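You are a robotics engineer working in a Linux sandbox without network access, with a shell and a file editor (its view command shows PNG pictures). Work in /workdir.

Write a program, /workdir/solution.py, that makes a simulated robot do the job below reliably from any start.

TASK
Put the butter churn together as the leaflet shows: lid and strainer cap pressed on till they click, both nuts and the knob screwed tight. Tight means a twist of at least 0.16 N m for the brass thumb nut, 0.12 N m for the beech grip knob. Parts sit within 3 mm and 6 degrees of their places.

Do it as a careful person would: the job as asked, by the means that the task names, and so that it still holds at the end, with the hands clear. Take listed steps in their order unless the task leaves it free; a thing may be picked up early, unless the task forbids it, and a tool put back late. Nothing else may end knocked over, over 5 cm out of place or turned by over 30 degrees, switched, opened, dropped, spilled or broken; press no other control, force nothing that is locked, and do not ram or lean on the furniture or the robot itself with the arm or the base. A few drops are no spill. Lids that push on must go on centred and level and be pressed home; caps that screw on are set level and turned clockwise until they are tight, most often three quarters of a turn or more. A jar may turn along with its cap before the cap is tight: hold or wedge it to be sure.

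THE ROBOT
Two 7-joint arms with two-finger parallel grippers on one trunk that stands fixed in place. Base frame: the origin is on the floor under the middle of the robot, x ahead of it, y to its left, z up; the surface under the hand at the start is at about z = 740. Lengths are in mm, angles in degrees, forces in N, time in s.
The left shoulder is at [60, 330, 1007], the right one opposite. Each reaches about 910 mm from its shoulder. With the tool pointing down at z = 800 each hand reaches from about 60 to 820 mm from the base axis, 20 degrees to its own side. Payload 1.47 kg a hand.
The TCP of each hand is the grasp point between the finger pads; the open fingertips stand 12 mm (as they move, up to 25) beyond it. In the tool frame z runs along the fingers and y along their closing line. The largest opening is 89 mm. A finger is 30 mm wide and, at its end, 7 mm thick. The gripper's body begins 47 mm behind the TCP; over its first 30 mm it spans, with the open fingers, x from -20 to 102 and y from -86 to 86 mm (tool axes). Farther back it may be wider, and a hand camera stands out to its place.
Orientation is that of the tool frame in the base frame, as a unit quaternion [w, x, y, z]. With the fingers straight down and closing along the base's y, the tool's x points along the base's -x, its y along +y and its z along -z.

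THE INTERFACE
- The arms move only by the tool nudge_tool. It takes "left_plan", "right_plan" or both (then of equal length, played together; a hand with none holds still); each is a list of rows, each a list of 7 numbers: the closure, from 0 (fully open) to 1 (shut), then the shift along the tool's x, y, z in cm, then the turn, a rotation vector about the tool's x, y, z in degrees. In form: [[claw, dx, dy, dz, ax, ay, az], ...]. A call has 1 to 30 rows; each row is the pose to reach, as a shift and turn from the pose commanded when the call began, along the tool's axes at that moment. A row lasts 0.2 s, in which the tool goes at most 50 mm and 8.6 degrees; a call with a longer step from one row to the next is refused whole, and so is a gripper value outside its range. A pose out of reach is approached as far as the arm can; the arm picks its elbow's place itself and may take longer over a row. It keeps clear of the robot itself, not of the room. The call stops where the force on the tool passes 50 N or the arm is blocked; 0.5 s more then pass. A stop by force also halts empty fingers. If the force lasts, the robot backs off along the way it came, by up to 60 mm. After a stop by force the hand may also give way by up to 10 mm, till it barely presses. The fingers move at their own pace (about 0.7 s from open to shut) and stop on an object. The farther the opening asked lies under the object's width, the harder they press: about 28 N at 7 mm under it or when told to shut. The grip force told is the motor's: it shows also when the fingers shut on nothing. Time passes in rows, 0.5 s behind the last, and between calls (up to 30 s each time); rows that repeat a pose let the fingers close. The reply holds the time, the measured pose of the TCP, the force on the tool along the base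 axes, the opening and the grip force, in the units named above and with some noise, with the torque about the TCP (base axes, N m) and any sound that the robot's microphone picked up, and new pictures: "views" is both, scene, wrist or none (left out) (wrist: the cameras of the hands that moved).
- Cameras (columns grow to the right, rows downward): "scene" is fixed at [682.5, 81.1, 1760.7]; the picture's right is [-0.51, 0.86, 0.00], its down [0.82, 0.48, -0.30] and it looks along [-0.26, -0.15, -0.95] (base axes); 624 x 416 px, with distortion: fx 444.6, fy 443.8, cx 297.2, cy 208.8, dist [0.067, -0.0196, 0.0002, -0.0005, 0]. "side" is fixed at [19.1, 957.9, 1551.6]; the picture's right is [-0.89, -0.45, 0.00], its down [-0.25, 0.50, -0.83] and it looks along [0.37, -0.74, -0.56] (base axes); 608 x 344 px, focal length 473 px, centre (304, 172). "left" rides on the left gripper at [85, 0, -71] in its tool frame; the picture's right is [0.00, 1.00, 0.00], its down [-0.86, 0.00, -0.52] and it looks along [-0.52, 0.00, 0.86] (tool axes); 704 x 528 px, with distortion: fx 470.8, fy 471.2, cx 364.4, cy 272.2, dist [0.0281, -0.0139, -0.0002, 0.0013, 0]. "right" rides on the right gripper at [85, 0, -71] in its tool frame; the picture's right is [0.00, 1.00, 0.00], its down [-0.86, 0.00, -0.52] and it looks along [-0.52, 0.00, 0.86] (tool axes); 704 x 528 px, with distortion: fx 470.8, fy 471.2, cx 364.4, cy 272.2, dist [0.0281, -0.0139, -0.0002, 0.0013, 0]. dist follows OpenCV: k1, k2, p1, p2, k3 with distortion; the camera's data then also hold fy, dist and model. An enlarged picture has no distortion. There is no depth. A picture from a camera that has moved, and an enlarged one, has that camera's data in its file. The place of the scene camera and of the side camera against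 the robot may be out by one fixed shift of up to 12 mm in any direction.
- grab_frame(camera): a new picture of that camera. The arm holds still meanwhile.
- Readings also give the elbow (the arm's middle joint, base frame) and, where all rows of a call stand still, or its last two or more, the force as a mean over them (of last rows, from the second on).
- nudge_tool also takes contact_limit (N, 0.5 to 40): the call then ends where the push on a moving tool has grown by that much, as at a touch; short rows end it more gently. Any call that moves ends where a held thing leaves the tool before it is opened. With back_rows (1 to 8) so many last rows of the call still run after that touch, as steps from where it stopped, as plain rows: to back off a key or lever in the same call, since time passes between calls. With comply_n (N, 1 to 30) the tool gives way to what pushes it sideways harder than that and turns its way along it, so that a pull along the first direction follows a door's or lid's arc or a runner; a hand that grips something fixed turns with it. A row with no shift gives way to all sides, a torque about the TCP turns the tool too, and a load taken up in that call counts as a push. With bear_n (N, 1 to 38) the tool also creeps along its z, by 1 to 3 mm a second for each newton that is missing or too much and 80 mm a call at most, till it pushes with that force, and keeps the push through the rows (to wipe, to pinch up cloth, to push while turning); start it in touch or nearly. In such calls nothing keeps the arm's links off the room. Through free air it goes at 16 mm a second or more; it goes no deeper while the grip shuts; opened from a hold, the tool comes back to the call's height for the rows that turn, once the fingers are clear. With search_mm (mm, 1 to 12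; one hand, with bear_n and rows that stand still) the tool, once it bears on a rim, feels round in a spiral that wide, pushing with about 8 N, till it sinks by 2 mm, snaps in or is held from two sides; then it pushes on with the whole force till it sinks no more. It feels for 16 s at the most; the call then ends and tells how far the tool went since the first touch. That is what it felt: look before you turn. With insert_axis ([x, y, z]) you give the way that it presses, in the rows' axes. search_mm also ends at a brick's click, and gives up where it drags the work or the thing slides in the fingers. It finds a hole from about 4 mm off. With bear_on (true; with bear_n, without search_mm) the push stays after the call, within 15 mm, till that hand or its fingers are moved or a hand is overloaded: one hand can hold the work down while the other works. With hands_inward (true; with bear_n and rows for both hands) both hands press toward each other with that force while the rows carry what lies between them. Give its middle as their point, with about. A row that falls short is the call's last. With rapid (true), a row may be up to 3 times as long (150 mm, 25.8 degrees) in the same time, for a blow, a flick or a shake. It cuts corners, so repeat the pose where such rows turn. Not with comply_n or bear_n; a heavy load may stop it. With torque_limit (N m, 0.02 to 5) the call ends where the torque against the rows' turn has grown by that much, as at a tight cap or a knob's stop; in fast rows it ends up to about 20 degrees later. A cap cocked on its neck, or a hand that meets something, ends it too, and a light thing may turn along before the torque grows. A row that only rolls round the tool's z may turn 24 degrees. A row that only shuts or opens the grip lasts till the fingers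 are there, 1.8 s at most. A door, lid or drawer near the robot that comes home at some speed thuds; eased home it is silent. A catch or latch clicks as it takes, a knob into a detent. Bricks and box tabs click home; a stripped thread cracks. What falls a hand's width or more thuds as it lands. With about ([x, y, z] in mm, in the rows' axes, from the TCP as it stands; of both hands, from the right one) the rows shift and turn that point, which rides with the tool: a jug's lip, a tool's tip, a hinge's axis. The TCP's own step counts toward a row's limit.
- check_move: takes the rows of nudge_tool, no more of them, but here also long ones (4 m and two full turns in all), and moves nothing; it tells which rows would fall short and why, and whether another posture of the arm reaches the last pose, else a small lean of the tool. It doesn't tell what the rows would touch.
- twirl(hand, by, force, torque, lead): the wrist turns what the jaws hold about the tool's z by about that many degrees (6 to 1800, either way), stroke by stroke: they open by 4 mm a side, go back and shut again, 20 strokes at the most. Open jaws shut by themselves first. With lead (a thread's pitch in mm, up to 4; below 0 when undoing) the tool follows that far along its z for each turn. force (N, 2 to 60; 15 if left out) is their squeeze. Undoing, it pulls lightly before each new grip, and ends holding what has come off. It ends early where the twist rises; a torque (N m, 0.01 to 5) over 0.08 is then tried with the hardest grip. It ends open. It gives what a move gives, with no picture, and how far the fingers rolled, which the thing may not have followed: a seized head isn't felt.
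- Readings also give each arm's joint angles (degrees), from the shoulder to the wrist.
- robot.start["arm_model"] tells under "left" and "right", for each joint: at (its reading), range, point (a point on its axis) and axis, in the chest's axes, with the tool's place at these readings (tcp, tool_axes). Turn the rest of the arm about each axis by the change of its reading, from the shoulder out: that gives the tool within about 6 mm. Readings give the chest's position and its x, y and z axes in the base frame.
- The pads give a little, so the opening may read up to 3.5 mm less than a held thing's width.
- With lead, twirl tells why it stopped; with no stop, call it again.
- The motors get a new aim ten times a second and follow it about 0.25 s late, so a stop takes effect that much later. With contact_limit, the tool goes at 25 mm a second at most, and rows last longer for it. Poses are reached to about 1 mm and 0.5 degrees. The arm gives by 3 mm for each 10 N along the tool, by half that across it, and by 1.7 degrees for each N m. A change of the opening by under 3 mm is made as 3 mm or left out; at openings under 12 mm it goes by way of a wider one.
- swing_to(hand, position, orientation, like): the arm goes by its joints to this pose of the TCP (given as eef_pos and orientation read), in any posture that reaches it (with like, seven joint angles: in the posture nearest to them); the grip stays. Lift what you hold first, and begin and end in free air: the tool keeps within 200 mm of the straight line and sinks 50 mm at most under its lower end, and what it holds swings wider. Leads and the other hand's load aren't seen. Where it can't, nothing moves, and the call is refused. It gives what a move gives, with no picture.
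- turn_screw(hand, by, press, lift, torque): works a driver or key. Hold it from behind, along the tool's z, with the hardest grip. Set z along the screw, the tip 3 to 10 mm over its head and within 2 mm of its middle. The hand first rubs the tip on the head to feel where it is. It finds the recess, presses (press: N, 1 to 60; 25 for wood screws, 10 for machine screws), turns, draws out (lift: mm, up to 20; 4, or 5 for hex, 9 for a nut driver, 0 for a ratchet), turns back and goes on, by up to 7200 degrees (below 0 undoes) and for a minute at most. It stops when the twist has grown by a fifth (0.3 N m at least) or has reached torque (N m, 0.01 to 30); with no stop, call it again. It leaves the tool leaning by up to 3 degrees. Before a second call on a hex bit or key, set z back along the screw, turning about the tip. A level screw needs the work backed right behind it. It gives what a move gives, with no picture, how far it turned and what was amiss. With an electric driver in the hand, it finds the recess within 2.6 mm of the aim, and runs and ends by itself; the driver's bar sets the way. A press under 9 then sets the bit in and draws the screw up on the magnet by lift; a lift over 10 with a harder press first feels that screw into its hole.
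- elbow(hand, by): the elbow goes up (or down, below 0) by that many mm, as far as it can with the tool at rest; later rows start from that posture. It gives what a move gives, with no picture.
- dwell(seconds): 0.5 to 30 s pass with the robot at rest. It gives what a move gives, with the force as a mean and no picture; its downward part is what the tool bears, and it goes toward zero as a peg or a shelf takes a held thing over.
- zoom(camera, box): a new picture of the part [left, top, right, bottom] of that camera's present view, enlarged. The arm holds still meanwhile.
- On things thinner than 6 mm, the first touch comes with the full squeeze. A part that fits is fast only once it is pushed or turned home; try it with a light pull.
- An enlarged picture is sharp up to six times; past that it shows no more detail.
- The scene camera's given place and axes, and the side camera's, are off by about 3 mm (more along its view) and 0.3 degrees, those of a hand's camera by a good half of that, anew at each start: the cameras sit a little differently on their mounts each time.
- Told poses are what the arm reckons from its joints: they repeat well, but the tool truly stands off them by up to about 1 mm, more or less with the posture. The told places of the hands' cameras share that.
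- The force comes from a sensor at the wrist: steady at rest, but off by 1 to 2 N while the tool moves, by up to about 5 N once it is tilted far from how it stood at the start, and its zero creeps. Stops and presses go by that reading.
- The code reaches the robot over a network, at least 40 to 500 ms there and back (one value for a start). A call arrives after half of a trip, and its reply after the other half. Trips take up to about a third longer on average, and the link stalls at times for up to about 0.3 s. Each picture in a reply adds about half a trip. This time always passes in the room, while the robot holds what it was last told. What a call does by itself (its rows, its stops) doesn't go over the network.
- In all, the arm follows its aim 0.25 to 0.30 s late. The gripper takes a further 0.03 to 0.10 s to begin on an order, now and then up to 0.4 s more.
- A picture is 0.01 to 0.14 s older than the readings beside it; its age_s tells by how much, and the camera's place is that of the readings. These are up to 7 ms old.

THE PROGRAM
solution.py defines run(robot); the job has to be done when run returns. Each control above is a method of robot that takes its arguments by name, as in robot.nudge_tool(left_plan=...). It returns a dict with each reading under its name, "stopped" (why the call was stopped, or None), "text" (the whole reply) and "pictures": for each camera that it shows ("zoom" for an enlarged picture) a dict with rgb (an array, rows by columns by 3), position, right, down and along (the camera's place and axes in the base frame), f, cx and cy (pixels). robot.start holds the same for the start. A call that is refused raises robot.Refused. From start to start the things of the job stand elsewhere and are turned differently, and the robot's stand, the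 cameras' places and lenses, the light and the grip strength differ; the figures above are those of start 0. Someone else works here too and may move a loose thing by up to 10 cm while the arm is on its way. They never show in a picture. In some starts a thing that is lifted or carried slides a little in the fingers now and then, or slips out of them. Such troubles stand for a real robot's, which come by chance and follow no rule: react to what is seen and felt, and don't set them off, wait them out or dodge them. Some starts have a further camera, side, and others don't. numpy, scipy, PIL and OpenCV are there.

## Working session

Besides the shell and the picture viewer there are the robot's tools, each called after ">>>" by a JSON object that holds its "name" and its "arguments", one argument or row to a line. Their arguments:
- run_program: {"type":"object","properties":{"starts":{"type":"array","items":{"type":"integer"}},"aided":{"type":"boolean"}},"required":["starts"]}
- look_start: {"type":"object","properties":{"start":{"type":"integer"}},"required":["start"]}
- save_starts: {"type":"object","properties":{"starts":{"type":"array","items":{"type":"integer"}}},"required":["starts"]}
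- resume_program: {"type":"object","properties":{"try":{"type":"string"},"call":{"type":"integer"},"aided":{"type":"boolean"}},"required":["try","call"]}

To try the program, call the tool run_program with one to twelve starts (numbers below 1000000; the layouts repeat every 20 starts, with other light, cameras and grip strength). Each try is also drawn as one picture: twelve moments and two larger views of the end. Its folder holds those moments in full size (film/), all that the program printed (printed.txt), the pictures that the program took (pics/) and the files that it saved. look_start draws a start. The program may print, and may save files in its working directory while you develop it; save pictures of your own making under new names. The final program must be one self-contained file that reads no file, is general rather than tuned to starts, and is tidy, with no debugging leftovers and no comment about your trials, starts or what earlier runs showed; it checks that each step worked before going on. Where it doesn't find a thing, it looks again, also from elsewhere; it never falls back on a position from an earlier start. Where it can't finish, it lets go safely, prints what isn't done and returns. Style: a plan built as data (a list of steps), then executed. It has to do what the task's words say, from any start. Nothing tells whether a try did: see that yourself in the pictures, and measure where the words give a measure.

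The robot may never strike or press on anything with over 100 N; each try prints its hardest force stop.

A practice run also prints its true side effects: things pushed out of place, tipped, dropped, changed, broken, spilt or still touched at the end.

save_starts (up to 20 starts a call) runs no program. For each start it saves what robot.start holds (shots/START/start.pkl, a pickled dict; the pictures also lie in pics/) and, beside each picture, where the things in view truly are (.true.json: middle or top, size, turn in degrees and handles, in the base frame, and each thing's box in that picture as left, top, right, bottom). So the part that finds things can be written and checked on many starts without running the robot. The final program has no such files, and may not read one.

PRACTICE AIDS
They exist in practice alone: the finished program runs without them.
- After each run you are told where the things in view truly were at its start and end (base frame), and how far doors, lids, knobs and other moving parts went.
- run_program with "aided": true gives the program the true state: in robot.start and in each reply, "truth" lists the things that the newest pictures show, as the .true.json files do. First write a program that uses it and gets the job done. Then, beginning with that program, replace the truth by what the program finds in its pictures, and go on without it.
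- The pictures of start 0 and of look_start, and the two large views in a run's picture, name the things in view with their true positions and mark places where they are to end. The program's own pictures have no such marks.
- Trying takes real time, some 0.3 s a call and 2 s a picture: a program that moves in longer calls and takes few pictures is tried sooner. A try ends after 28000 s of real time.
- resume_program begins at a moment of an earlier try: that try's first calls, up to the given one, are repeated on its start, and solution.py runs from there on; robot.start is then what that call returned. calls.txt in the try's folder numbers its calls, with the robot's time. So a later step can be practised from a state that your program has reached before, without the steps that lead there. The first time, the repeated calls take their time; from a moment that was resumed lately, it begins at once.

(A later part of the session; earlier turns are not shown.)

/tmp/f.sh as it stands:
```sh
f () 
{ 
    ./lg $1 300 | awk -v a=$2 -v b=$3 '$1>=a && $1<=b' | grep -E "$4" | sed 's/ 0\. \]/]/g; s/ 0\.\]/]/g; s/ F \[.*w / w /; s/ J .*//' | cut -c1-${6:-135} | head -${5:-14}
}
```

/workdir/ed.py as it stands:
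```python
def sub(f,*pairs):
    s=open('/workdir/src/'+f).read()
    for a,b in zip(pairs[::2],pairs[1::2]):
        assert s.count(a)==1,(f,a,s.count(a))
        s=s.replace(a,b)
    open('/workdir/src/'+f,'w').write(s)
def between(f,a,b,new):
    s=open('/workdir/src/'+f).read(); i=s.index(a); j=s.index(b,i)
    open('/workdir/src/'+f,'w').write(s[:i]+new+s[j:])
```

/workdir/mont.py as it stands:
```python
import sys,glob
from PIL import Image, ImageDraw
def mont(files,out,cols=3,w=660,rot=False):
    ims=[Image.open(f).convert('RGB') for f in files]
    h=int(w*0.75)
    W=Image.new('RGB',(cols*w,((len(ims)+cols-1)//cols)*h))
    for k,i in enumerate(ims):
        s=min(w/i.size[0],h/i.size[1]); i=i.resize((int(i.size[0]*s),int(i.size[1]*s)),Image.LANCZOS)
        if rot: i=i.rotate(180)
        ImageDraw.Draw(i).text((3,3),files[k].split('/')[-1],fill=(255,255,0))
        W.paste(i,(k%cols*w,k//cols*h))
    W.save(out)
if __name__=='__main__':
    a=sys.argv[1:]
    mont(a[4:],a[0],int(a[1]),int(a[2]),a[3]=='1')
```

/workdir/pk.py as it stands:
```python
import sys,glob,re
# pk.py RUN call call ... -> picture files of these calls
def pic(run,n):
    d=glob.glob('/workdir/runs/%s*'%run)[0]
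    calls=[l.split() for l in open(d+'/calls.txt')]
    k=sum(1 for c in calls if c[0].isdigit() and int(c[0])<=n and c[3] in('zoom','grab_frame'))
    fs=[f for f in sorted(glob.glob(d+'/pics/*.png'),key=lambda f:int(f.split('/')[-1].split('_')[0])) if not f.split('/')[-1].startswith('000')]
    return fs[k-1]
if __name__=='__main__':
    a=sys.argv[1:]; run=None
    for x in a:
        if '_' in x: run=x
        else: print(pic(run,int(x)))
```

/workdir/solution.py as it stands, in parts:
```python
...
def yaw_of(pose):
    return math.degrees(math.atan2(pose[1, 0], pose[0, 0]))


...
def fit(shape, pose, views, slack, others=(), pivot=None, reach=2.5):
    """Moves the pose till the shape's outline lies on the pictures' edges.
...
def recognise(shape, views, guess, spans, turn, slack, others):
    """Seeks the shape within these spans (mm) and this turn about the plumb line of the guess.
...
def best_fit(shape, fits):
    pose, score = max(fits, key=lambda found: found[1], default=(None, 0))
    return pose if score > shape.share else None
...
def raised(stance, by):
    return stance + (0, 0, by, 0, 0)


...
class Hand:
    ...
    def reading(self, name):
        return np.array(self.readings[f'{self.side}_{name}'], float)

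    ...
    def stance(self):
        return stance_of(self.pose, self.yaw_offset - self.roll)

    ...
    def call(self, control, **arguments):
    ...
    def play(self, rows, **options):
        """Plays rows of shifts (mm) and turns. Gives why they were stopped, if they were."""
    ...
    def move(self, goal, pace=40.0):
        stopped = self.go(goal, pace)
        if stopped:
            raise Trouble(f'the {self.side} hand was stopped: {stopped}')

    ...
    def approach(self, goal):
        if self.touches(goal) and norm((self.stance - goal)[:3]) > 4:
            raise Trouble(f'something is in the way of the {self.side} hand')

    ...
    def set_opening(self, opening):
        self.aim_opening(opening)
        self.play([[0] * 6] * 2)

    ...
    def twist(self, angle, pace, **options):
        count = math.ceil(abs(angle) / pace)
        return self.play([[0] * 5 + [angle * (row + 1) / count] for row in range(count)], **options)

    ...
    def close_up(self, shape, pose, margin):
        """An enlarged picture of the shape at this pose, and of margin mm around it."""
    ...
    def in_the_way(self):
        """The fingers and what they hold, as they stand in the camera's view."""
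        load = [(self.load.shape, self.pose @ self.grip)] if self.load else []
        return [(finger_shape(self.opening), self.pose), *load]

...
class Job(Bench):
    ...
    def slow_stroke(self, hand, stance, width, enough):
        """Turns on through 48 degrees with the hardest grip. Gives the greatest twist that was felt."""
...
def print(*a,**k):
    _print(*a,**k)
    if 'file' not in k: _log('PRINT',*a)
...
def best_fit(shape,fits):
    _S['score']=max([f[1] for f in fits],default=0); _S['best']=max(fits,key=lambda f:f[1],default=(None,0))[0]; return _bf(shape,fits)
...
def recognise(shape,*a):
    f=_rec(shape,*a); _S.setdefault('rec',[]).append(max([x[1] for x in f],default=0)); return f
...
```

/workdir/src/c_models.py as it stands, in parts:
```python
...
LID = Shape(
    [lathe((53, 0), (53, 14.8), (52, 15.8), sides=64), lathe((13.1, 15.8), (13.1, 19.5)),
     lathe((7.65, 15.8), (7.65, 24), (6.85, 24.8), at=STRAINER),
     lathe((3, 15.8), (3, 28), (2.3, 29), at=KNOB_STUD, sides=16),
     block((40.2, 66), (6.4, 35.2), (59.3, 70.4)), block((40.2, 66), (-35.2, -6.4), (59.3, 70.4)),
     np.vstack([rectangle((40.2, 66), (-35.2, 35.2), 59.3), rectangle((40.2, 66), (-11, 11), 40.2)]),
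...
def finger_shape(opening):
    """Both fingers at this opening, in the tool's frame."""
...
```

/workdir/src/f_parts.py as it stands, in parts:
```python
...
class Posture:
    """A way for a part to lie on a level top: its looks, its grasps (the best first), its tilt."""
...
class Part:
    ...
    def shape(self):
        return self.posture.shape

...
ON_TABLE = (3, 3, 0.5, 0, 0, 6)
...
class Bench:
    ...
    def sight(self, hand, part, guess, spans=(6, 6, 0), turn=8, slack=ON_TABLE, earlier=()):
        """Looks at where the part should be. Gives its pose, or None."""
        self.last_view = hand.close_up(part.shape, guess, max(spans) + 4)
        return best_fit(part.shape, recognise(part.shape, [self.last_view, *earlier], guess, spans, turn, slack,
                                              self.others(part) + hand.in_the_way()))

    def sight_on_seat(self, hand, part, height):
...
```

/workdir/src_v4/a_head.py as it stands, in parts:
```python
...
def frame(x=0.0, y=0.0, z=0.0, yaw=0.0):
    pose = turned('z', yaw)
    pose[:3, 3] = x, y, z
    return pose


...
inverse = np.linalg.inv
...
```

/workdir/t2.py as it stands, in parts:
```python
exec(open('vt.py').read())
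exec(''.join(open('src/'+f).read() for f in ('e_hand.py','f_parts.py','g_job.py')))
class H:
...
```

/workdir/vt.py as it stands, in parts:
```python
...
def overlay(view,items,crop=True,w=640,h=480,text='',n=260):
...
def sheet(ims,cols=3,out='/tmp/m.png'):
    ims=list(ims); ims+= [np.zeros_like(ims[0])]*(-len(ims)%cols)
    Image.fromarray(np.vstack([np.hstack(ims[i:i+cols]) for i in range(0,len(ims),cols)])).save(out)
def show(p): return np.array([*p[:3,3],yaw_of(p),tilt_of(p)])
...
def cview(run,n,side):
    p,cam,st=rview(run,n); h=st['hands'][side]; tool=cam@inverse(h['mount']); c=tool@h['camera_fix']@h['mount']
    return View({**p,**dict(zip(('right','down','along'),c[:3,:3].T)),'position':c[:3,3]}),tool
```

>>> {"name": "run_program", "arguments": {
  "starts": [200,201,202,204,205,206]
}}

```text
start 200: the program ran to its end; ended at 1064 s after 538 calls; force stops 0; side effects: none; picture: runs/045_start200/film.png
truly, at the start (base frame, mm): glass churn jar middle [532.0, 14.0, 811.0], turned -103.0 degrees; beech dasher middle [439.0, 204.0, 828.0], turned -76.0 degrees; brass washer middle [582.0, -299.0, 755.0], turned -59.0 degrees; brass pinion middle [453.0, -190.0, 748.0], turned -87.0 degrees; crank wheel middle [615.0, -184.0, 795.0], turned -107.0 degrees; red bearing bar middle [382.0, -248.0, 749.0], turned 28.0 degrees; red churn lid middle [594.0, 210.0, 786.0], turned -90.0 degrees; brass thumb nut middle [522.0, -236.0, 748.0], turned -106.0 degrees; brass thumb nut middle [462.0, -285.0, 748.0], turned -97.0 degrees; white strainer cap middle [469.0, 339.0, 748.0], turned -98.0 degrees; beech grip knob middle [574.0, 337.0, 768.0], turned -126.0 degrees; dasher block middle [439.0, 204.0, 753.0], turned -96.0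 degrees; washer rest middle [582.0, -299.0, 747.0], turned -59.0 degrees; leaflet middle [798.0, -20.0, 873.0], turned -91.0 degrees
truly, at the end (base frame, mm): glass churn jar middle [532.0, 14.0, 811.0], turned -103.0 degrees; beech dasher middle [532.0, 14.0, 830.0], turned -89.0 degrees; brass washer middle [532.0, 14.0, 892.0], turned 165.0 degrees; brass pinion middle [533.0, 14.0, 901.0], turned 1.0 degrees; crank wheel middle [534.0, -54.0, 925.0], turned 14.0 degrees; red bearing bar middle [534.0, -39.0, 951.0], turned 91.0 degrees; red churn lid middle [533.0, 9.0, 917.0], turned -89.0 degrees; brass thumb nut middle [509.0, -40.0, 960.0], turned -138.0 degrees; brass thumb nut middle [557.0, -39.0, 960.0], turned -137.0 degrees; white strainer cap middle [497.0, 27.0, 895.0], turned 52.0 degrees; beech grip knob middle [544.0, 48.0, 914.0], turned -2.0 degrees; dasher block middle [439.0, 204.0, 753.0], turned -96.0 degrees; washer rest middle [582.0, -299.0, 747.0], turned -59.0 degrees
The churn is put together.

start 201: the program ran to its end; ended at 1129 s after 578 calls; force stops 0; side effects: none; picture: runs/045_start201/film.png
truly, at the start (base frame, mm): glass churn jar middle [523.0, 17.0, 811.0], turned -96.0 degrees; beech dasher middle [462.0, 158.0, 828.0], turned -48.0 degrees; brass washer middle [533.0, -271.0, 755.0], turned -84.0 degrees; brass pinion middle [439.0, -171.0, 748.0], turned -114.0 degrees; crank wheel middle [526.0, -146.0, 795.0], turned -94.0 degrees; red bearing bar middle [376.0, -124.0, 749.0], turned 33.0 degrees; red churn lid middle [628.0, 283.0, 786.0], turned -89.0 degrees; brass thumb nut middle [586.0, -245.0, 748.0], turned -108.0 degrees; brass thumb nut middle [526.0, -330.0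, 748.0], turned -101.0 degrees; white strainer cap middle [378.0, 260.0, 748.0], turned -63.0 degrees; beech grip knob middle [510.0, 333.0, 768.0], turned -97.0 degrees; washer rest middle [533.0, -271.0, 747.0], turned -84.0 degrees; dasher block middle [462.0, 158.0, 753.0], turned -68.0 degrees
truly, at the end (base frame, mm): glass churn jar middle [523.0, 17.0, 811.0], turned -97.0 degrees; beech dasher middle [523.0, 17.0, 830.0], turned 0.0 degrees; brass washer middle [523.0, 17.0, 892.0], turned 0.0 degrees; brass pinion middle [523.0, 16.0, 901.0], turned -179.0 degrees; crank wheel middle [523.0, -51.0, 925.0], turned -180.0 degrees; red bearing bar middle [523.0, -36.0, 951.0], turned 91.0 degrees; red churn lid middle [523.0, 12.0, 917.0], turned -90.0 degrees; brass thumb nut middle [499.0, -36.0, 960.0], turned 68.0 degrees; brass thumb nut middle [547.0, -36.0, 960.0], turned 160.0 degrees; white strainer cap middle [488.0, 30.0, 895.0], turned 73.0 degrees; beech grip knob middle [534.0, 51.0, 914.0], turned 24.0 degrees; washer rest middle [533.0, -271.0, 747.0], turned -84.0 degrees; dasher block middle [463.0, 159.0, 753.0], turned -68.0 degrees
Trouble: the fingers shut to 0 mm on the crank wheel.
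The churn is put together.

start 202: the program ran to its end; ended at 1261 s after 707 calls; force stops 0; side effects: none; picture: runs/045_start202/film.png
truly, at the start (base frame, mm): glass churn jar middle [510.0, 39.0, 811.0], turned -95.0 degrees; beech dasher middle [493.0, 227.0, 828.0], turned -95.0 degrees; brass washer middle [694.0, -306.0, 755.0], turned -67.0 degrees; brass pinion middle [479.0, -148.0, 748.0], turned -83.0 degrees; crank wheel middle [610.0, -161.0, 795.0], turned -94.0 degrees; red bearing bar middle [382.0, -207.0, 749.0], turned 14.0 degrees; red churn lid middle [628.0, 244.0, 786.0], turned -91.0 degrees; brass thumb nut middle [450.0, -292.0, 748.0], turned -107.0 degrees; brass thumb nut middle [475.0, -341.0, 748.0], turned -61.0 degrees; white strainer cap middle [558.0, 362.0, 748.0], turned -72.0 degrees; beech grip knob middle [387.0, 365.0, 768.0], turned -94.0 degrees; dasher block middle [493.0, 227.0, 753.0], turned -115.0 degrees; washer rest middle [694.0, -306.0, 747.0], turned -67.0 degrees
truly, at the end (base frame, mm): glass churn jar middle [510.0, 39.0, 811.0], turned -94.0 degrees; beech dasher middle [510.0, 39.0, 830.0], turned -88.0 degrees; brass washer middle [510.0, 39.0, 892.0], turned 18.0 degrees; brass pinion middle [510.0, 39.0, 901.0], turned -88.0 degrees; crank wheel middle [513.0, -29.0, 925.0], turned 173.0 degrees; red bearing bar middle [513.0, -14.0, 951.0], turned -88.0 degrees; red churn lid middle [510.0, 34.0, 917.0], turned -87.0 degrees; brass thumb nut middle [536.0, -13.0, 960.0], turned -143.0 degrees; brass thumb nut middle [488.0, -15.0, 960.0], turned -35.0 degrees; white strainer cap middle [474.0, 52.0, 895.0], turned 63.0 degrees; beech grip knob middle [520.0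, 74.0, 914.0], turned 31.0 degrees; dasher block middle [493.0, 228.0, 753.0], turned -115.0 degrees
Trouble: the pinion is not between the fingers.
The churn is put together.

start 204: the program ran to its end; ended at 1142 s after 568 calls; force stops 0; side effects: none; picture: runs/045_start204/film.png
truly, at the start (base frame, mm): glass churn jar middle [481.0, 15.0, 811.0], turned -92.0 degrees; beech dasher middle [383.0, 223.0, 828.0], turned -80.0 degrees; brass washer middle [607.0, -257.0, 755.0], turned -105.0 degrees; brass pinion middle [456.0, -95.0, 748.0], turned -99.0 degrees; crank wheel middle [565.0, -127.0, 795.0], turned -112.0 degrees; red bearing bar middle [388.0, -164.0, 749.0], turned 15.0 degrees; red churn lid middle [625.0, 304.0, 786.0], turned -90.0 degrees; brass thumb nut middle [465.0, -250.0, 748.0], turned -98.0 degrees; brass thumb nut middle [399.0, -326.0, 748.0], turned -115.0 degrees; white strainer cap middle [505.0, 296.0, 748.0], turned -119.0 degrees; beech grip knob middle [406.0, 329.0, 768.0], turned -86.0 degrees; dasher block middle [383.0, 223.0, 753.0], turned -100.0 degrees; leaflet middle [788.0, 9.0, 873.0], turned -85.0 degrees; washer rest middle [607.0, -257.0, 747.0], turned -105.0 degrees
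truly, at the end (base frame, mm): glass churn jar middle [478.0, 17.0, 811.0], turned -95.0 degrees; beech dasher middle [478.0, 17.0, 830.0], turned -95.0 degrees; brass washer middle [478.0, 17.0, 892.0], turned -20.0 degrees; brass pinion middle [478.0, 16.0, 901.0], turned 85.0 degrees; crank wheel middle [472.0, -51.0, 925.0], turned 175.0 degrees; red bearing bar middle [473.0, -35.0, 951.0], turned -95.0 degrees; red churn lid middle [477.0, 12.0, 917.0], turned -95.0 degrees; brass thumb nut middle [449.0, -34.0, 960.0], turned -141.0 degrees; brass thumb nut middle [497.0, -38.0, 960.0], turned -158.0 degrees; white strainer cap middle [444.0, 34.0, 895.0], turned 13.0 degrees; beech grip knob middle [493.0, 50.0, 914.0], turned 34.0 degrees; dasher block middle [383.0, 223.0, 753.0], turned -100.0 degrees; washer rest middle [607.0, -257.0, 747.0], turned -105.0 degrees
The churn is put together.

start 205: the program ran to its end; ended at 1040 s after 555 calls; force stops 0; side effects: none; picture: runs/045_start205/film.png
truly, at the start (base frame, mm): glass churn jar middle [462.0, 33.0, 811.0], turned -92.0 degrees; beech dasher middle [443.0, 157.0, 828.0], turned -76.0 degrees; brass washer middle [616.0, -301.0, 755.0], turned -98.0 degrees; brass pinion middle [393.0, -83.0, 748.0], turned -101.0 degrees; crank wheel middle [628.0, -144.0, 795.0], turned -68.0 degrees; red bearing bar middle [533.0, -142.0, 749.0], turned 15.0 degrees; red churn lid middle [596.0, 242.0, 786.0], turned -98.0 degrees; brass thumb nut middle [449.0, -193.0, 748.0], turned -96.0 degrees; brass thumb nut middle [528.0, -256.0, 748.0], turned -117.0 degrees; white strainer cap middle [429.0, 301.0, 748.0], turned -107.0 degrees; beech grip knob middle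 [603.0, 363.0, 768.0], turned -81.0 degrees; dasher block middle [443.0, 157.0, 753.0], turned -96.0 degrees
truly, at the end (base frame, mm): glass churn jar middle [463.0, 33.0, 811.0], turned -92.0 degrees; beech dasher middle [463.0, 33.0, 830.0], turned -91.0 degrees; brass washer middle [464.0, 33.0, 892.0], turned -17.0 degrees; brass pinion middle [464.0, 33.0, 901.0], turned 89.0 degrees; crank wheel middle [462.0, -34.0, 925.0], turned 145.0 degrees; red bearing bar middle [461.0, -20.0, 951.0], turned 88.0 degrees; red churn lid middle [463.0, 28.0, 917.0], turned -92.0 degrees; brass thumb nut middle [486.0, -20.0, 960.0], turned -136.0 degrees; brass thumb nut middle [438.0, -19.0, 960.0], turned -155.0 degrees; white strainer cap middle [429.0, 48.0, 895.0], turned 41.0 degrees; beech grip knob middle [476.0, 67.0, 914.0], turned 42.0 degrees; dasher block middle [442.0, 158.0, 753.0], turned -96.0 degrees; washer rest middle [616.0, -301.0, 747.0], turned -98.0 degrees
The churn is put together.

start 206: the program ran to its end; ended at 976 s after 546 calls; force stops 0; side effects: none; picture: runs/045_start206/film.png
truly, at the start (base frame, mm): glass churn jar middle [522.0, -12.0, 811.0], turned -74.0 degrees; beech dasher middle [412.0, 182.0, 828.0], turned -34.0 degrees; brass washer middle [737.0, -296.0, 755.0], turned -80.0 degrees; brass pinion middle [402.0, -29.0, 748.0], turned -63.0 degrees; crank wheel middle [619.0, -201.0, 795.0], turned -75.0 degrees; red bearing bar middle [384.0, -225.0, 749.0], turned 21.0 degrees; red churn lid middle [611.0, 233.0, 786.0], turned -115.0 degrees; brass thumb nut middle [386.0, -156.0, 748.0], turned -62.0 degrees; brass thumb nut middle [543.0, -350.0, 748.0], turned -126.0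 degrees; white strainer cap middle [436.0, 360.0, 748.0], turned -103.0 degrees; beech grip knob middle [584.0, 373.0, 768.0], turned -66.0 degrees; dasher block middle [412.0, 182.0, 753.0], turned -54.0 degrees
truly, at the end (base frame, mm): glass churn jar middle [523.0, -12.0, 811.0], turned -74.0 degrees; beech dasher middle [523.0, -12.0, 830.0], turned 0.0 degrees; brass washer middle [523.0, -12.0, 892.0], turned -13.0 degrees; brass pinion middle [523.0, -12.0, 901.0], turned -86.0 degrees; crank wheel middle [524.0, -80.0, 925.0], turned 7.0 degrees; red bearing bar middle [523.0, -65.0, 951.0], turned 91.0 degrees; red churn lid middle [523.0, -17.0, 917.0], turned -89.0 degrees; brass thumb nut middle [499.0, -65.0, 960.0], turned -66.0 degrees; brass thumb nut middle [547.0, -65.0, 960.0], turned -165.0 degrees; white strainer cap middle [487.0, 1.0, 895.0], turned 46.0 degrees; beech grip knob middle [534.0, 22.0, 914.0], turned 52.0 degrees; dasher block middle [411.0, 182.0, 753.0], turned -54.0 degrees
The churn is put together.
```

```bash
cd /workdir; for r in 045_start200 045_start201 045_start202 045_start204 045_start205 045_start206; do echo == $r; ./lg $r 300 | grep -E "tighten|PRINT|SLIP|SLID|MISS|thud|crack" | cut -c1-130 | sed 's/ F \[.*//' | awk '/tighten/{printf "%s ", $4; next}{print}' ; echo; ./lg $r | grep -c " miss "; done
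```

```text
== 045_start200
 169 305 grip crank wheel 0.75 d [-0.3 0. -0. ] [-0.1 -1.6 -0.1] at [-0. -0. 25.6] SLID w 15.6 F 27.7 [588.6 2.9 998.9 -91.5 88.5]
(0.23, (0.28, (0.2,  538 1064 PRINT The churn is put together.

10
== 045_start201
 164 290 PRINT Trouble: the fingers shut to 0 mm on the crank wheel.
(0.23, (0.24, (0.19,  578 1129 PRINT The churn is put together.

10
== 045_start202
 57 103 grip dasher 0.77 d [-0.3 -0.1 -0.2] [0.3 -0.5 -0. ] at [0.4 0. 25. ] SLID w 6.8 F 22.0 [510.7 39.7 748.5 91.2 0.3] 
 140 239 MISS pinion 0.47 [480.6 -148.7 740.4 7.2 0. ] 
 140 239 PRINT Trouble: the pinion is not between the fingers.
 196 325 grip crank wheel 0.78 d [0.2 0. -0.2] [0. -1.2 -0. ] at [-0.4 0. 26. ] SLID w 15.6 F 21.9 [566.7 27. 999.7 -92. 88.9] 
(0.17, (0.21, (0.19,  707 1261 PRINT The churn is put together.

11
== 045_start204
 171 320 grip crank wheel 0.63 d [-0.2 -0. -0. ] [0.1 -2. 0. ] at [-0.7 0. 25.6] SLID w 15.7 F 27.3 [535.4 3.7 997.6 -90.5 88.2] 
(0.23, (0.24, (0.2,  568 1142 PRINT The churn is put together.

10
== 045_start205
 52 87 grip dasher 0.72 d [-0.1 -0.1 -0.1] [0.3 -0.3 0.1] at [0.3 0. 23.7] SLID w 6.9 F 28.6 [464.4 32.3 749.7 88.5 0.3] 
 172 292 grip crank wheel 0.66 d [-0.1 0. -0.2] [-0.1 -2. -0. ] at [-0.4 0. 26.2] SLID w 15.6 F 28.2 [516.9 21.7 997.7 -93.7 87.9]
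(0.24, (0.22, (0.22,  555 1040 PRINT The churn is put together.

10
== 045_start206
 52 84 grip dasher 0.72 d [-0.2 -0.1 -0.1] [0.3 -0.4 0.1] at [0.2 0. 25.1] SLID w 6.8 F 27.9 [522.3 -12.2 748.2 90. 0.2] 
 148 236 grip pinion 0.58 d [0. 0.1 0.5] [-1.4 -0.4 -5.3] at [0.5 0. 29. ] SLID w 23.1 F 28.1 [524.1 -11.5 893.2 6.7 0.6] 
 168 268 grip crank wheel 0.73 d [-0.7 0.1 0.1] [-0.1 -1.2 -0. ] at [0.6 0. 25.3] SLID w 15.6 F 27.9 [580.1 -23.8 999.1 -86.7 88.5
(0.23, (0.25, (0.2,  546 976 PRINT The churn is put together.

10
```

View /workdir/runs/045_start202/film.png

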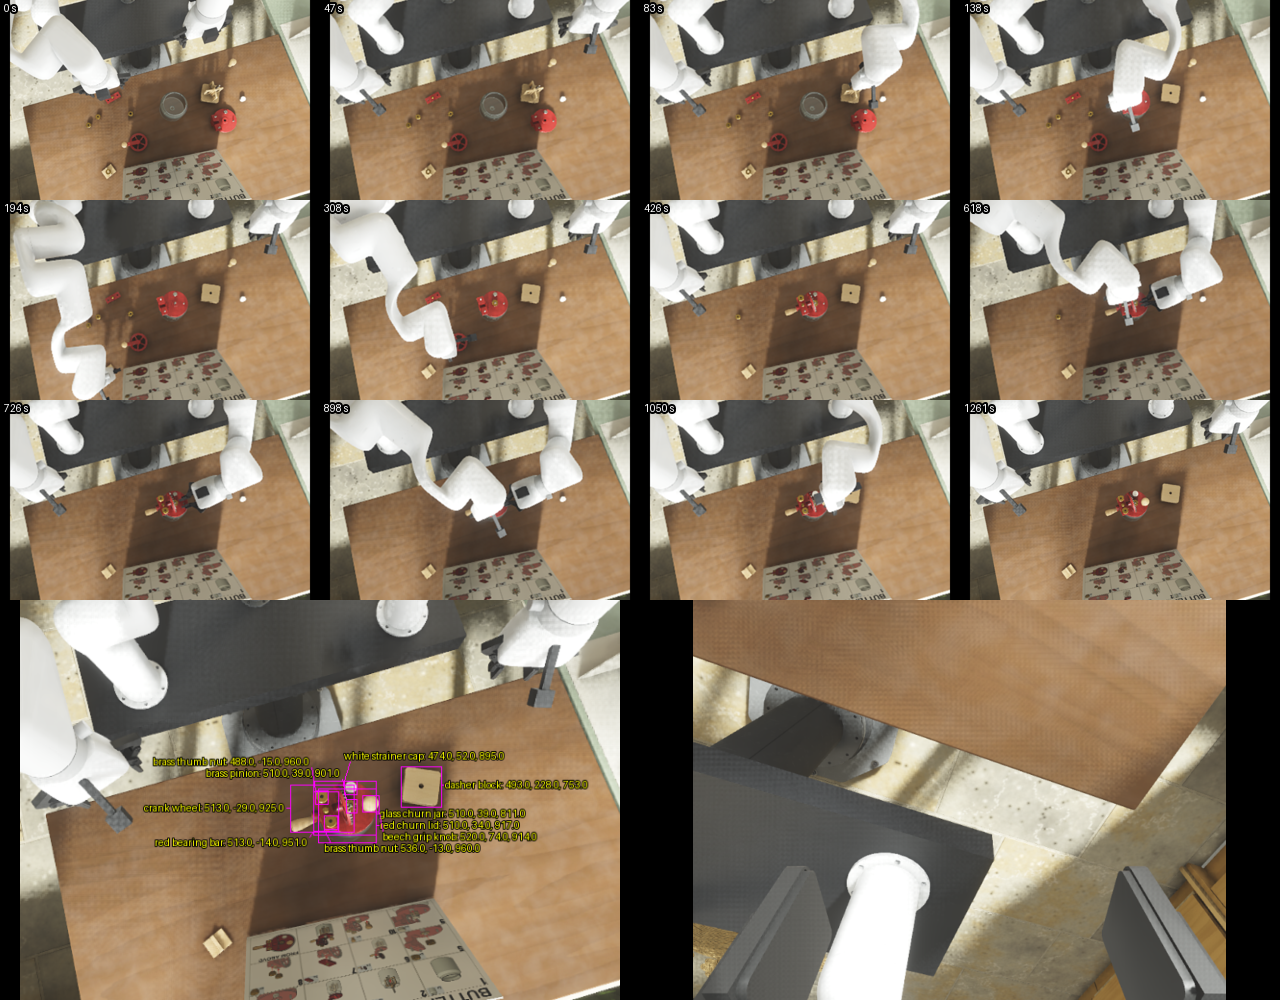

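```bash
cd /workdir; ./lg 045_start202 400 | grep -E "tighten"; ./lr 045_start202 128 150 170; echo; ./lr 045_start201 155 185 170
```

```text
 386 656 tighten (0.17, 'F', 21.4, '4 15 1 0 0 0 5 7 1 -5 9 15 17 13 9 11 9 7 1 0 8 13 1 1')
 549 943 tighten (0.21, 'F', 21.5, '9 8 0 1 1 0 11 17 16 14 12 11 7 5 3 -6 11 17 18 14 13 9 0 0')
 688 1228 tighten (0.19, 'F', 21.6, '-3 -2 -2 -3 -3 -3 -3 -2 -8 -2 -3 -3 -3 -1 4 6 10 11 13 12 15 16 -3 -3')
 130 223 sight lid 0.91 [511.6 39.2 871.7 -87.9] 
 131 223 sight washer 0.78 [511.8 39.2 890.3 -163. 0.4] 
 132 225 STEP put_on ('pinion',)
 132 225 choose pinion tilt 0 [18.0] [480.6 -148.7 769. -172.9]
 137 234 sight pinion 0.96 [480.6 -148.8 740.3 7.2] 
 137 234 choose pinion tilt 0 [18.0] [480.6 -148.8 769.3 -172.8]
 140 239 MISS pinion 0.47 [480.6 -148.7 740.4 7.2] 
 140 239 PRINT Trouble: the pinion is not between the fingers.
 150 252 found lid 0.63 [512.3 37.7 871.5 -87.9] 

 155 274 STEP put_on ('crank wheel',)
 155 274 choose crank wheel tilt 0 [9.8] [524.5 -162.7 820.9 -94.3]
 160 282 sight crank wheel 0.85 [525.5 -134. 739.7 -94.] 
 160 282 choose crank wheel tilt 0 [9.6] [523.5 -162.4 820.8 -94.]
 163 288 sight crank wheel 0.49 [525.5 -134. 739.7 -94.] 
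 164 290 PRINT Trouble: the fingers shut to 0 mm on the crank wheel.
 174 305 found lid 0.70 [521. 18.4 870.5 -88.4] 
 175 305 none crank wheel 0.07 [525.5 -134. 739.7 -94.] 
 176 305 found crank wheel 0.84 [589.2 -135.8 740. -90.9] 
 177 305 found bearing bar 0.91 [373.2 -122.6 739.8 32.8] 
 178 305 found rest 0.89 [530.9 -269.8 740.8 96.2] 
 179 305 found first nut 0.89 [584.3 -243.8 740.1 -0.2] 
 180 305 found second nut 0.90 [524. -329. 740.2 0.2] 
 180 305 STEP put_on ('crank wheel',)
 180 305 choose crank wheel tilt 0 [15.5] [588.7 -164.3 821.1 -90.9]
 183 317 sight crank wheel 0.87 [589.6 -136.9 739.5 -91.] 
 183 317 choose crank wheel tilt 0 [16.7] [589.1 -165.4 820.6 -91.]
```

```bash
cd /workdir; ./lg 045_start202 | grep STEP | sed -n '9,16p'; ls runs/045_start202/state_*; ./lg 045_start202 250 | awk '$1>=260 && $1<=390' | cut -c1-200 | tail -12; for r in runs/045_*; do ./lg $(basename $r) | awk '/choose/{c++; p=1; next} /sight|MISS/&&p&&c%2==0{printf "%s:%s ", substr($4,1,4), ($5+0>0?$5:$6)} {p=0}'; echo; done
```

```text
 182 299 STEP put_on ('crank wheel',)
 207 341 STEP put_on ('bearing bar',)
 232 384 STEP put_on ('first nut',)
 257 422 STEP screw_tight ('first nut', Screw(width=22.6, height=11.3, deeper=6.5, twist=0.16))
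 396 673 STEP put_on ('second nut',)
 420 709 STEP screw_tight ('second nut', Screw(width=22.6, height=11.3, deeper=6.5, twist=0.16))
 558 957 STEP put_on ('strainer cap',)
 583 999 STEP press_home ('strainer cap', 0, 16, 385)
runs/045_start202/state_0006.pkl
runs/045_start202/state_0026.pkl
runs/045_start202/state_0039.pkl
runs/045_start202/state_0063.pkl
runs/045_start202/state_0088.pkl
runs/045_start202/state_0109.pkl
runs/045_start202/state_0132.pkl
runs/045_start202/state_0159.pkl
runs/045_start202/state_0182.pkl
runs/045_start202/state_0207.pkl
runs/045_start202/state_0232.pkl
runs/045_start202/state_0257.pkl
runs/045_start202/state_0396.pkl
runs/045_start202/state_0420.pkl
runs/045_start202/state_0558.pkl
runs/045_start202/state_0583.pkl
runs/045_start202/state_0597.pkl
runs/045_start202/state_0626.pkl
 263 433 sight lid 0.91 [509.8 39.9 870. -87.9 0. ] 
 266 440 hold_churn (5.6, ([-1.1, 2.9, 1.5]), ([42., 10., -30., 124., 64., 56., 63.]))
 269 445 sight lid 0.54 [511. 37.2 871.5 -88.1 0. ] 
 270 445 sight first nut 0.90 [489.3 -15.7 958. 32.2 0.3] 
 303 542 right ['torque_limit'] the torque grew by the amount [] [489.2 -15.1 989.9 -45. 0. ] F [-1.3 1.1 0. ] w 22.4 J [5. 13. 35. 100. -8. 70. -93.]
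 386 656 tighten (0.17, 'F', 21.4, '4 15 1 0 0 0 5 7 1 -5 9 15 17 13 9 11 9 7 1 0 8 13 1 1')
dash:0.77 lid:0.81 wash:0.88 pini:0.85 cran:0.81 bear:0.93 firs:0.93 seco:0.93 stra:0.92 knob:0.83 
dash:0.74 lid:0.84 wash:0.86 pini:0.83 cran:0.49 cran:0.82 bear:0.97 firs:0.97 seco:0.81 stra:0.96 knob:0.77 
dash:0.80 lid:0.86 wash:0.85 pini:0.47 pini:0.91 cran:0.78 bear:0.88 firs:0.92 seco:0.88 stra:0.98 knob:0.79 
dash:0.74 lid:0.70 wash:0.77 pini:0.82 cran:0.78 bear:0.89 firs:0.86 seco:0.81 stra:0.91 knob:0.80 
dash:0.63 lid:0.69 wash:0.86 pini:0.80 cran:0.78 bear:0.90 firs:0.88 seco:0.83 stra:0.78 knob:0.77 
dash:0.69 lid:0.64 wash:0.84 pini:0.83 cran:0.85 bear:0.96 firs:0.93 seco:0.88 stra:0.88 knob:0.78 
```

```bash
cd /workdir; python3 - <<'E'
from ed import *
sub('f_parts.py',
"""        self.last_view = hand.close_up(part.shape, guess, max(spans) + 4)
        return best_fit(part.shape, recognise(part.shape, [self.last_view, *earlier], guess, spans, turn, slack,
                                              self.others(part) + hand.in_the_way()))
""",
"""        view = self.last_view = hand.close_up(part.shape, guess, max(spans) + 4)
        others = self.others(part) + hand.in_the_way()
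        pose = best_fit(part.shape, recognise(part.shape, [view, *earlier], guess, spans, turn, slack, others))
        if pose is not None and earlier and fit(part.shape, pose, [view], slack, others)[1] < part.shape.share / 2:
            return None  # only the earlier pictures show it there
        return pose
""")
E
./build.sh dev runs/045_start202/state_0257.pkl; cat >> solution.py <<'E'

def run(robot):
    job=Job(robot); h=job.hands['right']; job.hands['left'].closure=1.0
    st=h.stance.copy(); st[3]=-180+90+yaw_of(job.parts['lid'].pose)
    W=22.6
    def yaw():
        r=h.call('grab_frame',camera='right'); t=r['truth']; t=t['things'] if isinstance(t,dict) else t
        c=[x for x in t if x['name']=='brass thumb nut']
        if not c:
            r=h.call('grab_frame',camera='scene'); t=r['truth']; t=t['things'] if isinstance(t,dict) else t
            c=[x for x in t if x['name']=='brass thumb nut']
        n=min(c,key=lambda x:math.dist(x['centre'][:2],st[:2])); l=[x for x in t if x['name']=='red churn lid']
        return n['yaw'], l[0]['yaw'] if l else None
    h.set_opening(W+7); print('start',yaw(),st)
    h.move(st+(0,0,0,24,0)); deep=raised(st,-6.5)
    h.approach(deep+(0,0,0,24,0)); h.play([[0]*6]*3); free=h.reading('wrist_torque')[2]; print('free',free,yaw())
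    h.set_opening(0); print('shut',h.reading('wrist_torque')[2]-free,yaw(),h.opening)
    for k in range(16):
        h.play([[0]*5+[3]]*3); print(k,'%.2f'%(h.reading('wrist_torque')[2]-free),yaw(),h.opening,round(h.stance[3],1))
    h.set_opening(W+7); print('open',yaw())
    for k in range(3):
        p=job.slow_stroke(h,deep,W,1); print('slow',round(p,2),yaw())
    for pace in (1.5,3,8,16,24):
        h.approach(deep+(0,0,0,24,0)); h.set_opening(0); h.twist(42 if pace<2 else 48,pace); h.play([[0]*6]*2); q=h.reading('wrist_torque')[2]-free; h.set_opening(W+7); print('pace',pace,round(q,2),yaw())
    h.approach(deep+(0,0,0,24,0)); h.set_opening(0); h.play([[0]*5+[24],[0]*5+[48],[0]*5+[48]],rapid=True); h.set_opening(W+7); print('rapid',yaw())
    h.move(st+(0,0,0,24,0),pace=2)
    r=h.call('twirl',hand='right',by=60,force=60,torque=0.3); print('twirl',r['text'][:400].replace('\n',' | '),yaw())
E
```

```text
(no output)
```

>>> {"name": "resume_program", "arguments": {
  "try": "runs/045_start202",
  "call": 303,
  "aided": true
}}

```text
start 202: the program ran to its end; ended at 721 s after 143 calls; force stops 0; side effects: ch lid is still touched; picture: runs/046_start202/film.png
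truly, at the start (base frame, mm): glass churn jar middle [510.0, 39.0, 811.0], turned -95.0 degrees; beech dasher middle [493.0, 227.0, 828.0], turned -95.0 degrees; brass washer middle [694.0, -306.0, 755.0], turned -67.0 degrees; brass pinion middle [479.0, -148.0, 748.0], turned -83.0 degrees; crank wheel middle [610.0, -161.0, 795.0], turned -94.0 degrees; red bearing bar middle [382.0, -207.0, 749.0], turned 14.0 degrees; red churn lid middle [628.0, 244.0, 786.0], turned -91.0 degrees; brass thumb nut middle [450.0, -292.0, 748.0], turned -107.0 degrees; brass thumb nut middle [475.0, -341.0, 748.0], turned -61.0 degrees; white strainer cap middle [558.0, 362.0, 748.0], turned -72.0 degrees; beech grip knob middle [387.0, 365.0, 768.0], turned -94.0 degrees; dasher block middle [493.0, 227.0, 753.0], turned -115.0 degrees; washer rest middle [694.0, -306.0, 747.0], turned -67.0 degrees
truly, at the end (base frame, mm): glass churn jar middle [509.0, 39.0, 811.0], turned -95.0 degrees; beech dasher middle [509.0, 39.0, 830.0], turned -89.0 degrees; brass washer middle [509.0, 39.0, 892.0], turned 18.0 degrees; brass pinion middle [509.0, 39.0, 901.0], turned -89.0 degrees; crank wheel middle [511.0, -29.0, 925.0], turned -180.0 degrees; red bearing bar middle [511.0, -14.0, 951.0], turned -89.0 degrees; red churn lid middle [509.0, 34.0, 917.0], turned -88.0 degrees; brass thumb nut middle [450.0, -292.0, 748.0], turned -107.0 degrees; brass thumb nut middle [487.0, -14.0, 960.0], turned -37.0 degrees; white strainer cap middle [558.0, 362.0, 748.0], turned -72.0 degrees; beech grip knob middle [387.0, 365.0, 768.0], turned -94.0 degrees; dasher block middle [493.0, 228.0, 753.0], turned -115.0 degrees; leaflet middle [815.0, -42.0, 873.0], turned -95.0 degrees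; washer rest middle [694.0, -306.0, 747.0], turned -67.0 degrees
start (-31.0, -87.0) [ 489.2  -15.1  989.1 -177.6   -0. ]
free 0.0 (-31.0, -87.0)
shut 0.0 (-31.0, -87.0) 22.8
0 0.03 (-31.0, -87.0) 22.8 -156.3
1 0.02 (-31.0, -87.0) 22.8 -159.2
2 -0.01 (-31.0, -87.0) 22.4 -162.2
3 0.09 (-31.0, -87.0) 22.4 -165.3
4 0.16 (-31.0, -87.0) 22.4 -168.3
5 0.16 (-33.0, -88.0) 22.4 -171.1
6 0.14 (-33.0, -88.0) 22.8 -174.1
7 0.13 (-34.0, -88.0) 22.8 -177.3
8 0.11 (-34.0, -88.0) 22.8 -180.0
9 0.09 (-34.0, -88.0) 22.8 -183.3
10 0.06 (-34.0, -88.0) 22.8 -186.1
11 0.05 (-34.0, -88.0) 22.8 -189.6
12 0.05 (-34.0, -88.0) 22.8 -192.2
13 0.03 (-34.0, -88.0) 22.4 -195.3
14 0.09 (-34.0, -88.0) 22.4 -198.1
15 0.17 (-34.0, -88.0) 22.4 -201.1
open (-34.0, -88.0)
slow 0.14 (-35.0, -88.0)
slow 0.15 (-36.0, -88.0)
slow 0.17 (-36.0, -88.0)
pace 1.5 0.0 (-37.0, -88.0)
pace 3 0.09 (-37.0, -88.0)
pace 8 0.02 (-37.0, -88.0)
pace 16 0.08 (-37.0, -89.0)
pace 24 0.02 (-37.0, -88.0)
rapid (-37.0, -88.0)
twirl clock: 721.1 | left_eef_pos: [519.9, 83.4, 917.1] | left_orientation: [0.275, 0.642, 0.663, -0.27] | left_ft_force: [-2.2, 1.7, 1.9] | left_mean force: [-2.33, 1.83, 1.87] | left_wrist_torque: [-0.06, -0.16, 0.13] | left_gripper_width: 5.6 | left_gripper_force: 21.6 | left_joint angles: [42.1, 9.7, -29.6, 123.7, 64.3, 55.8, 62.6] | left_elbow: [148.1, 285.9, 1288.0] | right_eef_pos: [487.7, -15.1, 989.5] | right_orient (-37.0, -88.0)
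```

```bash
cd /workdir; grep -hE "INJECT (lid|crank|dasher)" runs/04*/log.txt | sed 's/  */ /g' | cut -c1-150; echo; for d in runs/0[234]*/; do [ -f $d/log.txt ] && grep -H "SLIP" $d/log.txt | sed 's/  */ /g; s/runs.//; s/.log.txt//' | cut -c1-110; done; echo; for d in runs/0[234]*/; do [ -f $d/log.txt ] && echo -n "$(basename $d | sed 's/.*start//'):$(grep -m1 -oE ' F [0-9]+\.[0-9]' $d/log.txt | tr -d ' F') "; done
```

```text
035_start112/: 321 545 SLIP second nut [ 512.4 -130.9 1085.5 -162.2 -0.2] nudge_tool
037_start3/: 126 247 SLIP crank wheel [ 633.7 -192.3 1082.1 -94.4 -0.1] nudge_tool
042_start133/: 73 188 SLIP lid [ 612.2 190.9 1068.2 183.5 0.3] nudge_tool
042_start133/: 95 227 SLIP lid [ 613.7 212.6 1023.2 179.5 0.2] nudge_tool
042_start133/: 129 280 SLIP lid [631. 228.2 846.7 143.8 0.2] nudge_tool
042_start133/: 164 337 SLIP lid [629.1 223.7 979.1 143. 0.2] nudge_tool
042_start133/: 313 601 SLIP bearing bar [ 392.9 -207.6 942.8 -79.8 0.2] nudge_tool
043_start10/: 278 426 SLIP pinion [ 443.3 -121.4 950.4 -201.9 -24.8] nudge_tool
043_start11/: 69 118 SLIP lid [ 612.2 175.5 1041.1 177.9 0.2] nudge_tool
044_start12/: 361 634 SLIP bearing bar [ 490.5 -64.1 1049.8 -180.8 0.1] nudge_tool
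044_start12/: 437 771 SLIP first nut [ 452. -355.1 976. -149.7 -20.2] nudge_tool

100: 103: 100:25.9 100:26.3 103:27.6 103: 100:26.1 103:27.6 0:28.0 101:28.6 102:27.9 104:27.9 102:28.0 0:27.9 101:27.3 102:27.6 104:28.1 105:28.3 106:27.6 107:28.0 108:22.4 109:27.9 110:25.4 108:22.5 111:28.2 112:27.9 113:27.9 114:28.3 115:27.6 3: 4: 5: 6: 3: 4: 5: 6: 108: 108: 108:22.0 0:27.7 1:27.9 2:28.3 4:27.5 5:24.9 6:28.1 114: 115:27.9 116: 117: 118: 119: 128:23.0 129:28.2 130:27.8 131:28.0 132:27.7 133:24.9 10:28.2 11:24.5 12:27.4 8:21.0 9:27.4 10:27.9 12:27.7 13:27.8 8:20.9 9:27.9 200:28.1 201:28.0 202:21.8 204:27.6 205:27.7 206:27.5 202: 
```

```bash
cd /workdir; source /tmp/f.sh; f 042_start133 60 190 "SLIP|found +lid|grip" 20 150; echo; f 043_start11 60 140 "SLIP|found +lid|PRINT" 10 150; ls runs/037_start3 runs/043_start11 | head -30; python3 pk.py 043_start11 88
```

```text
 73 188 SLIP lid [612.2 190.9 1068.2 183.5 0.3] nudge_tool
 85 199 found lid 0.79 [611.4 265. 739.8 -90.3] TRUE [613. 266.5 740. -90.]
 89 215 found lid 0.82 [613.4 266.8 739.8 -90.3] TRUE [613. 266.5 740. -90.]
 95 227 SLIP lid [613.7 212.6 1023.2 179.5 0.2] nudge_tool
 121 262 found lid 0.76 [661.1 271.2 739.9 -126.2] TRUE [660.2 271.4 740. -126.]
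 124 270 found lid 0.84 [661.4 271. 739.8 -126.3] TRUE [660.2 271.4 740. -126.]
 129 280 SLIP lid [631. 228.2 846.7 143.8 0.2] nudge_tool
 155 317 found lid 0.80 [661. 265.6 739.9 -126.5] TRUE [660.2 265.4 740. -126.]
 158 325 found lid 0.83 [661.4 265.5 739.7 -126.6] TRUE [660.2 265.4 740. -126.]
 164 337 SLIP lid [629.1 223.7 979.1 143. 0.2] nudge_tool
 180 353 found lid 0.81 [661. 263.7 739.8 -88.] TRUE [661.8 265.5 740. -88.]
 184 368 found lid 0.82 [662.7 265.6 739.9 -88.] TRUE [661.8 265.5 740. -88.]

 69 118 SLIP lid [612.2 175.5 1041.1 177.9 0.2] nudge_tool
 69 118 PRINT Trouble: the lid slipped out of the fingers.
 135 218 found lid 0.16 0.36 [639.1 32.1 806.1 -50.5 90. ] TRUE [646.4 30.1 678. 116. 144. ]
 135 218 PRINT Trouble: there is no room to take the lid.
runs/037_start3:
calls.txt
drops_left.pkl
drops_right.pkl
film
film.png
log.txt
pics
printed.txt
solution.py
state_0002.pkl
state_0022.pkl
state_0038.pkl
state_0054.pkl
state_0070.pkl
state_0085.pkl
state_0101.pkl
state_0117.pkl
state_0134.pkl
state_0149.pkl
state_0164.pkl
state_0180.pkl
state_0217.pkl
state_0243.pkl

runs/043_start11:
calls.txt
film
film.png
log.txt
/workdir/runs/043_start11/pics/111_zoom.png
```

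```bash
cd /workdir; ./lg 045_start200 | awk '$1>=62 && $1<=88' | grep -E "sight|grip" | cut -c1-100; python3 mont.py /tmp/m.png 3 520 0 $(python3 pk.py 045_start200 $(./lg 045_start200 | awk '$1>=60 && $1<=88' | grep -E "sight lid|grip lid" | awk '{print $1}' | head -4)) runs/043_start11/pics/111_zoom.png $(python3 pk.py 043_start11 135)
```

```text
 64 112 sight lid 0.86 [595.5 214.1 740.4 -90.4 0. ] 
 67 118 sight lid 0.81 [595.4 214. 740.4 -90.4 0. ] 
 73 128 grip lid 0.82 d [-0.1 0.1 -0.2] [-0.1 0.1 0.1] at [0.8 0. 25.3] w 26.0 F 28.1 [533.2 132.7 9
 74 128 sight jar 0.45 [533.1 12.7 739.9 2. 0. ] 
 79 143 grip lid 0.78 d [-0.2 0.1 -0.2] [-0. 0.1 0.1] at [0.8 0. 25.3] w 26.0 F 28.4 [533. 13.1 872.
 83 148 sight lid 0.84 [533. 12.7 871.9 -88.7 0.2] 
```

View /tmp/m.png

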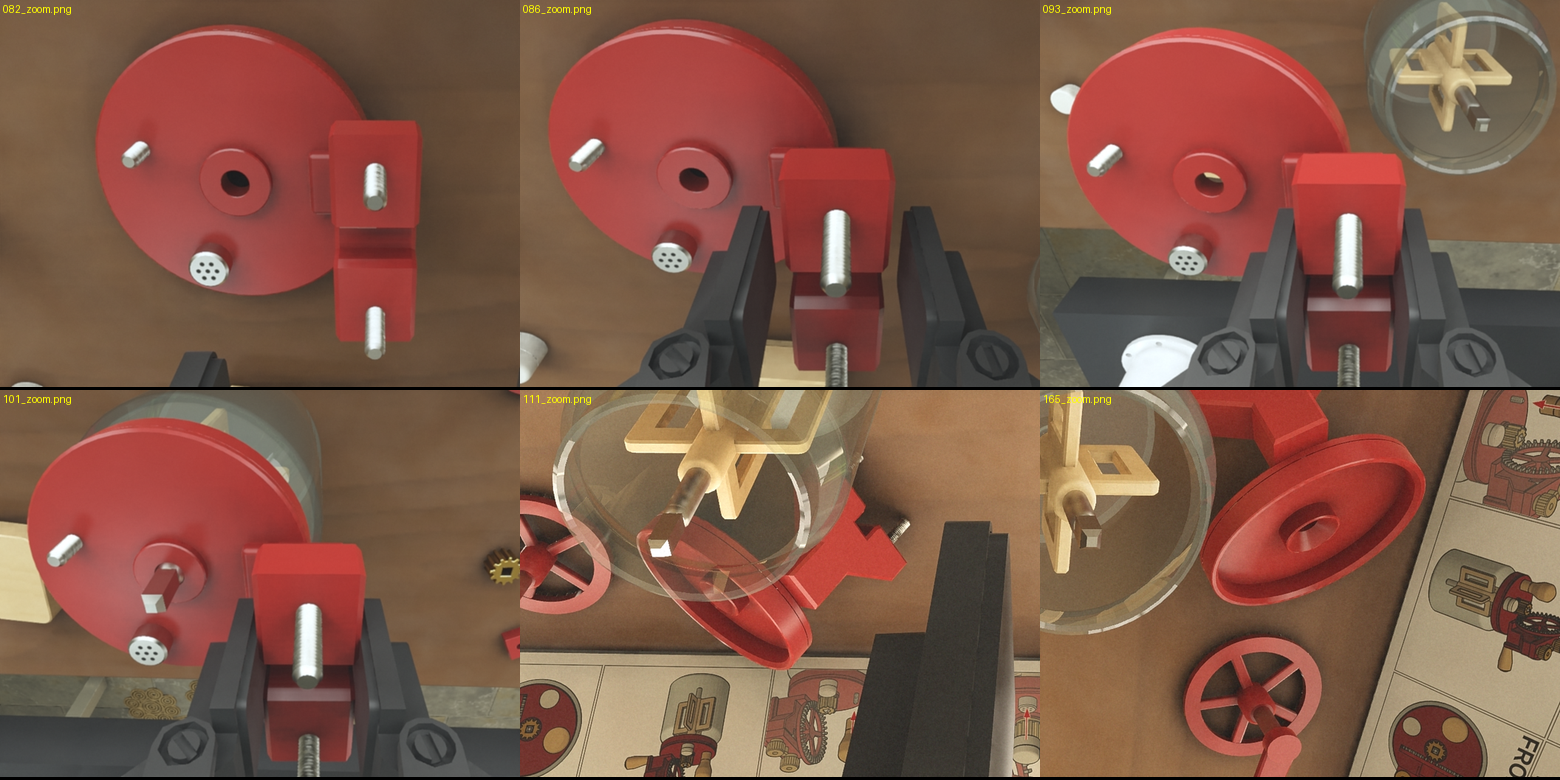

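```bash
cd /workdir; cat > /tmp/t12.py <<'E'
__name__='x'; exec(open('t2.py').read())
ims=[]
for c in (88,135):
    v,t=cview('043_start11',c,'left'); P=Posture(LID,(),144.3)
    best=max((f for xy in ((646,30),) for f in recognise(LID,[v],frame(*xy,740,116)@P.pose,(40,40,0),180,ON_TABLE,[(finger_shape(40),t)])),key=lambda f:f[1])
    print(c,best[1],show(best[0]@inverse(P.pose))); ims.append(overlay(v,[(LID,best[0])],w=500,h=380))
sheet(ims,2)
E
python3 /tmp/t12.py; ./lg 042_start133 | grep STEP | head -5; ls runs/042_start133/state* | head -5
```

```text
88 0.21202626598964933 [614.05  46.18 740.04 167.76   0.  ]
135 0.25528614220670137 [613.83  38.67 739.96 129.14   0.  ]
 7 16 STEP survey ('right',)
 26 45 STEP survey ('left',)
 39 77 STEP put_on ('dasher',)
 62 167 STEP put_on ('lid',)
 85 199 STEP put_on ('lid',)
runs/042_start133/state_0007.pkl
runs/042_start133/state_0026.pkl
runs/042_start133/state_0039.pkl
runs/042_start133/state_0062.pkl
runs/042_start133/state_0085.pkl
```

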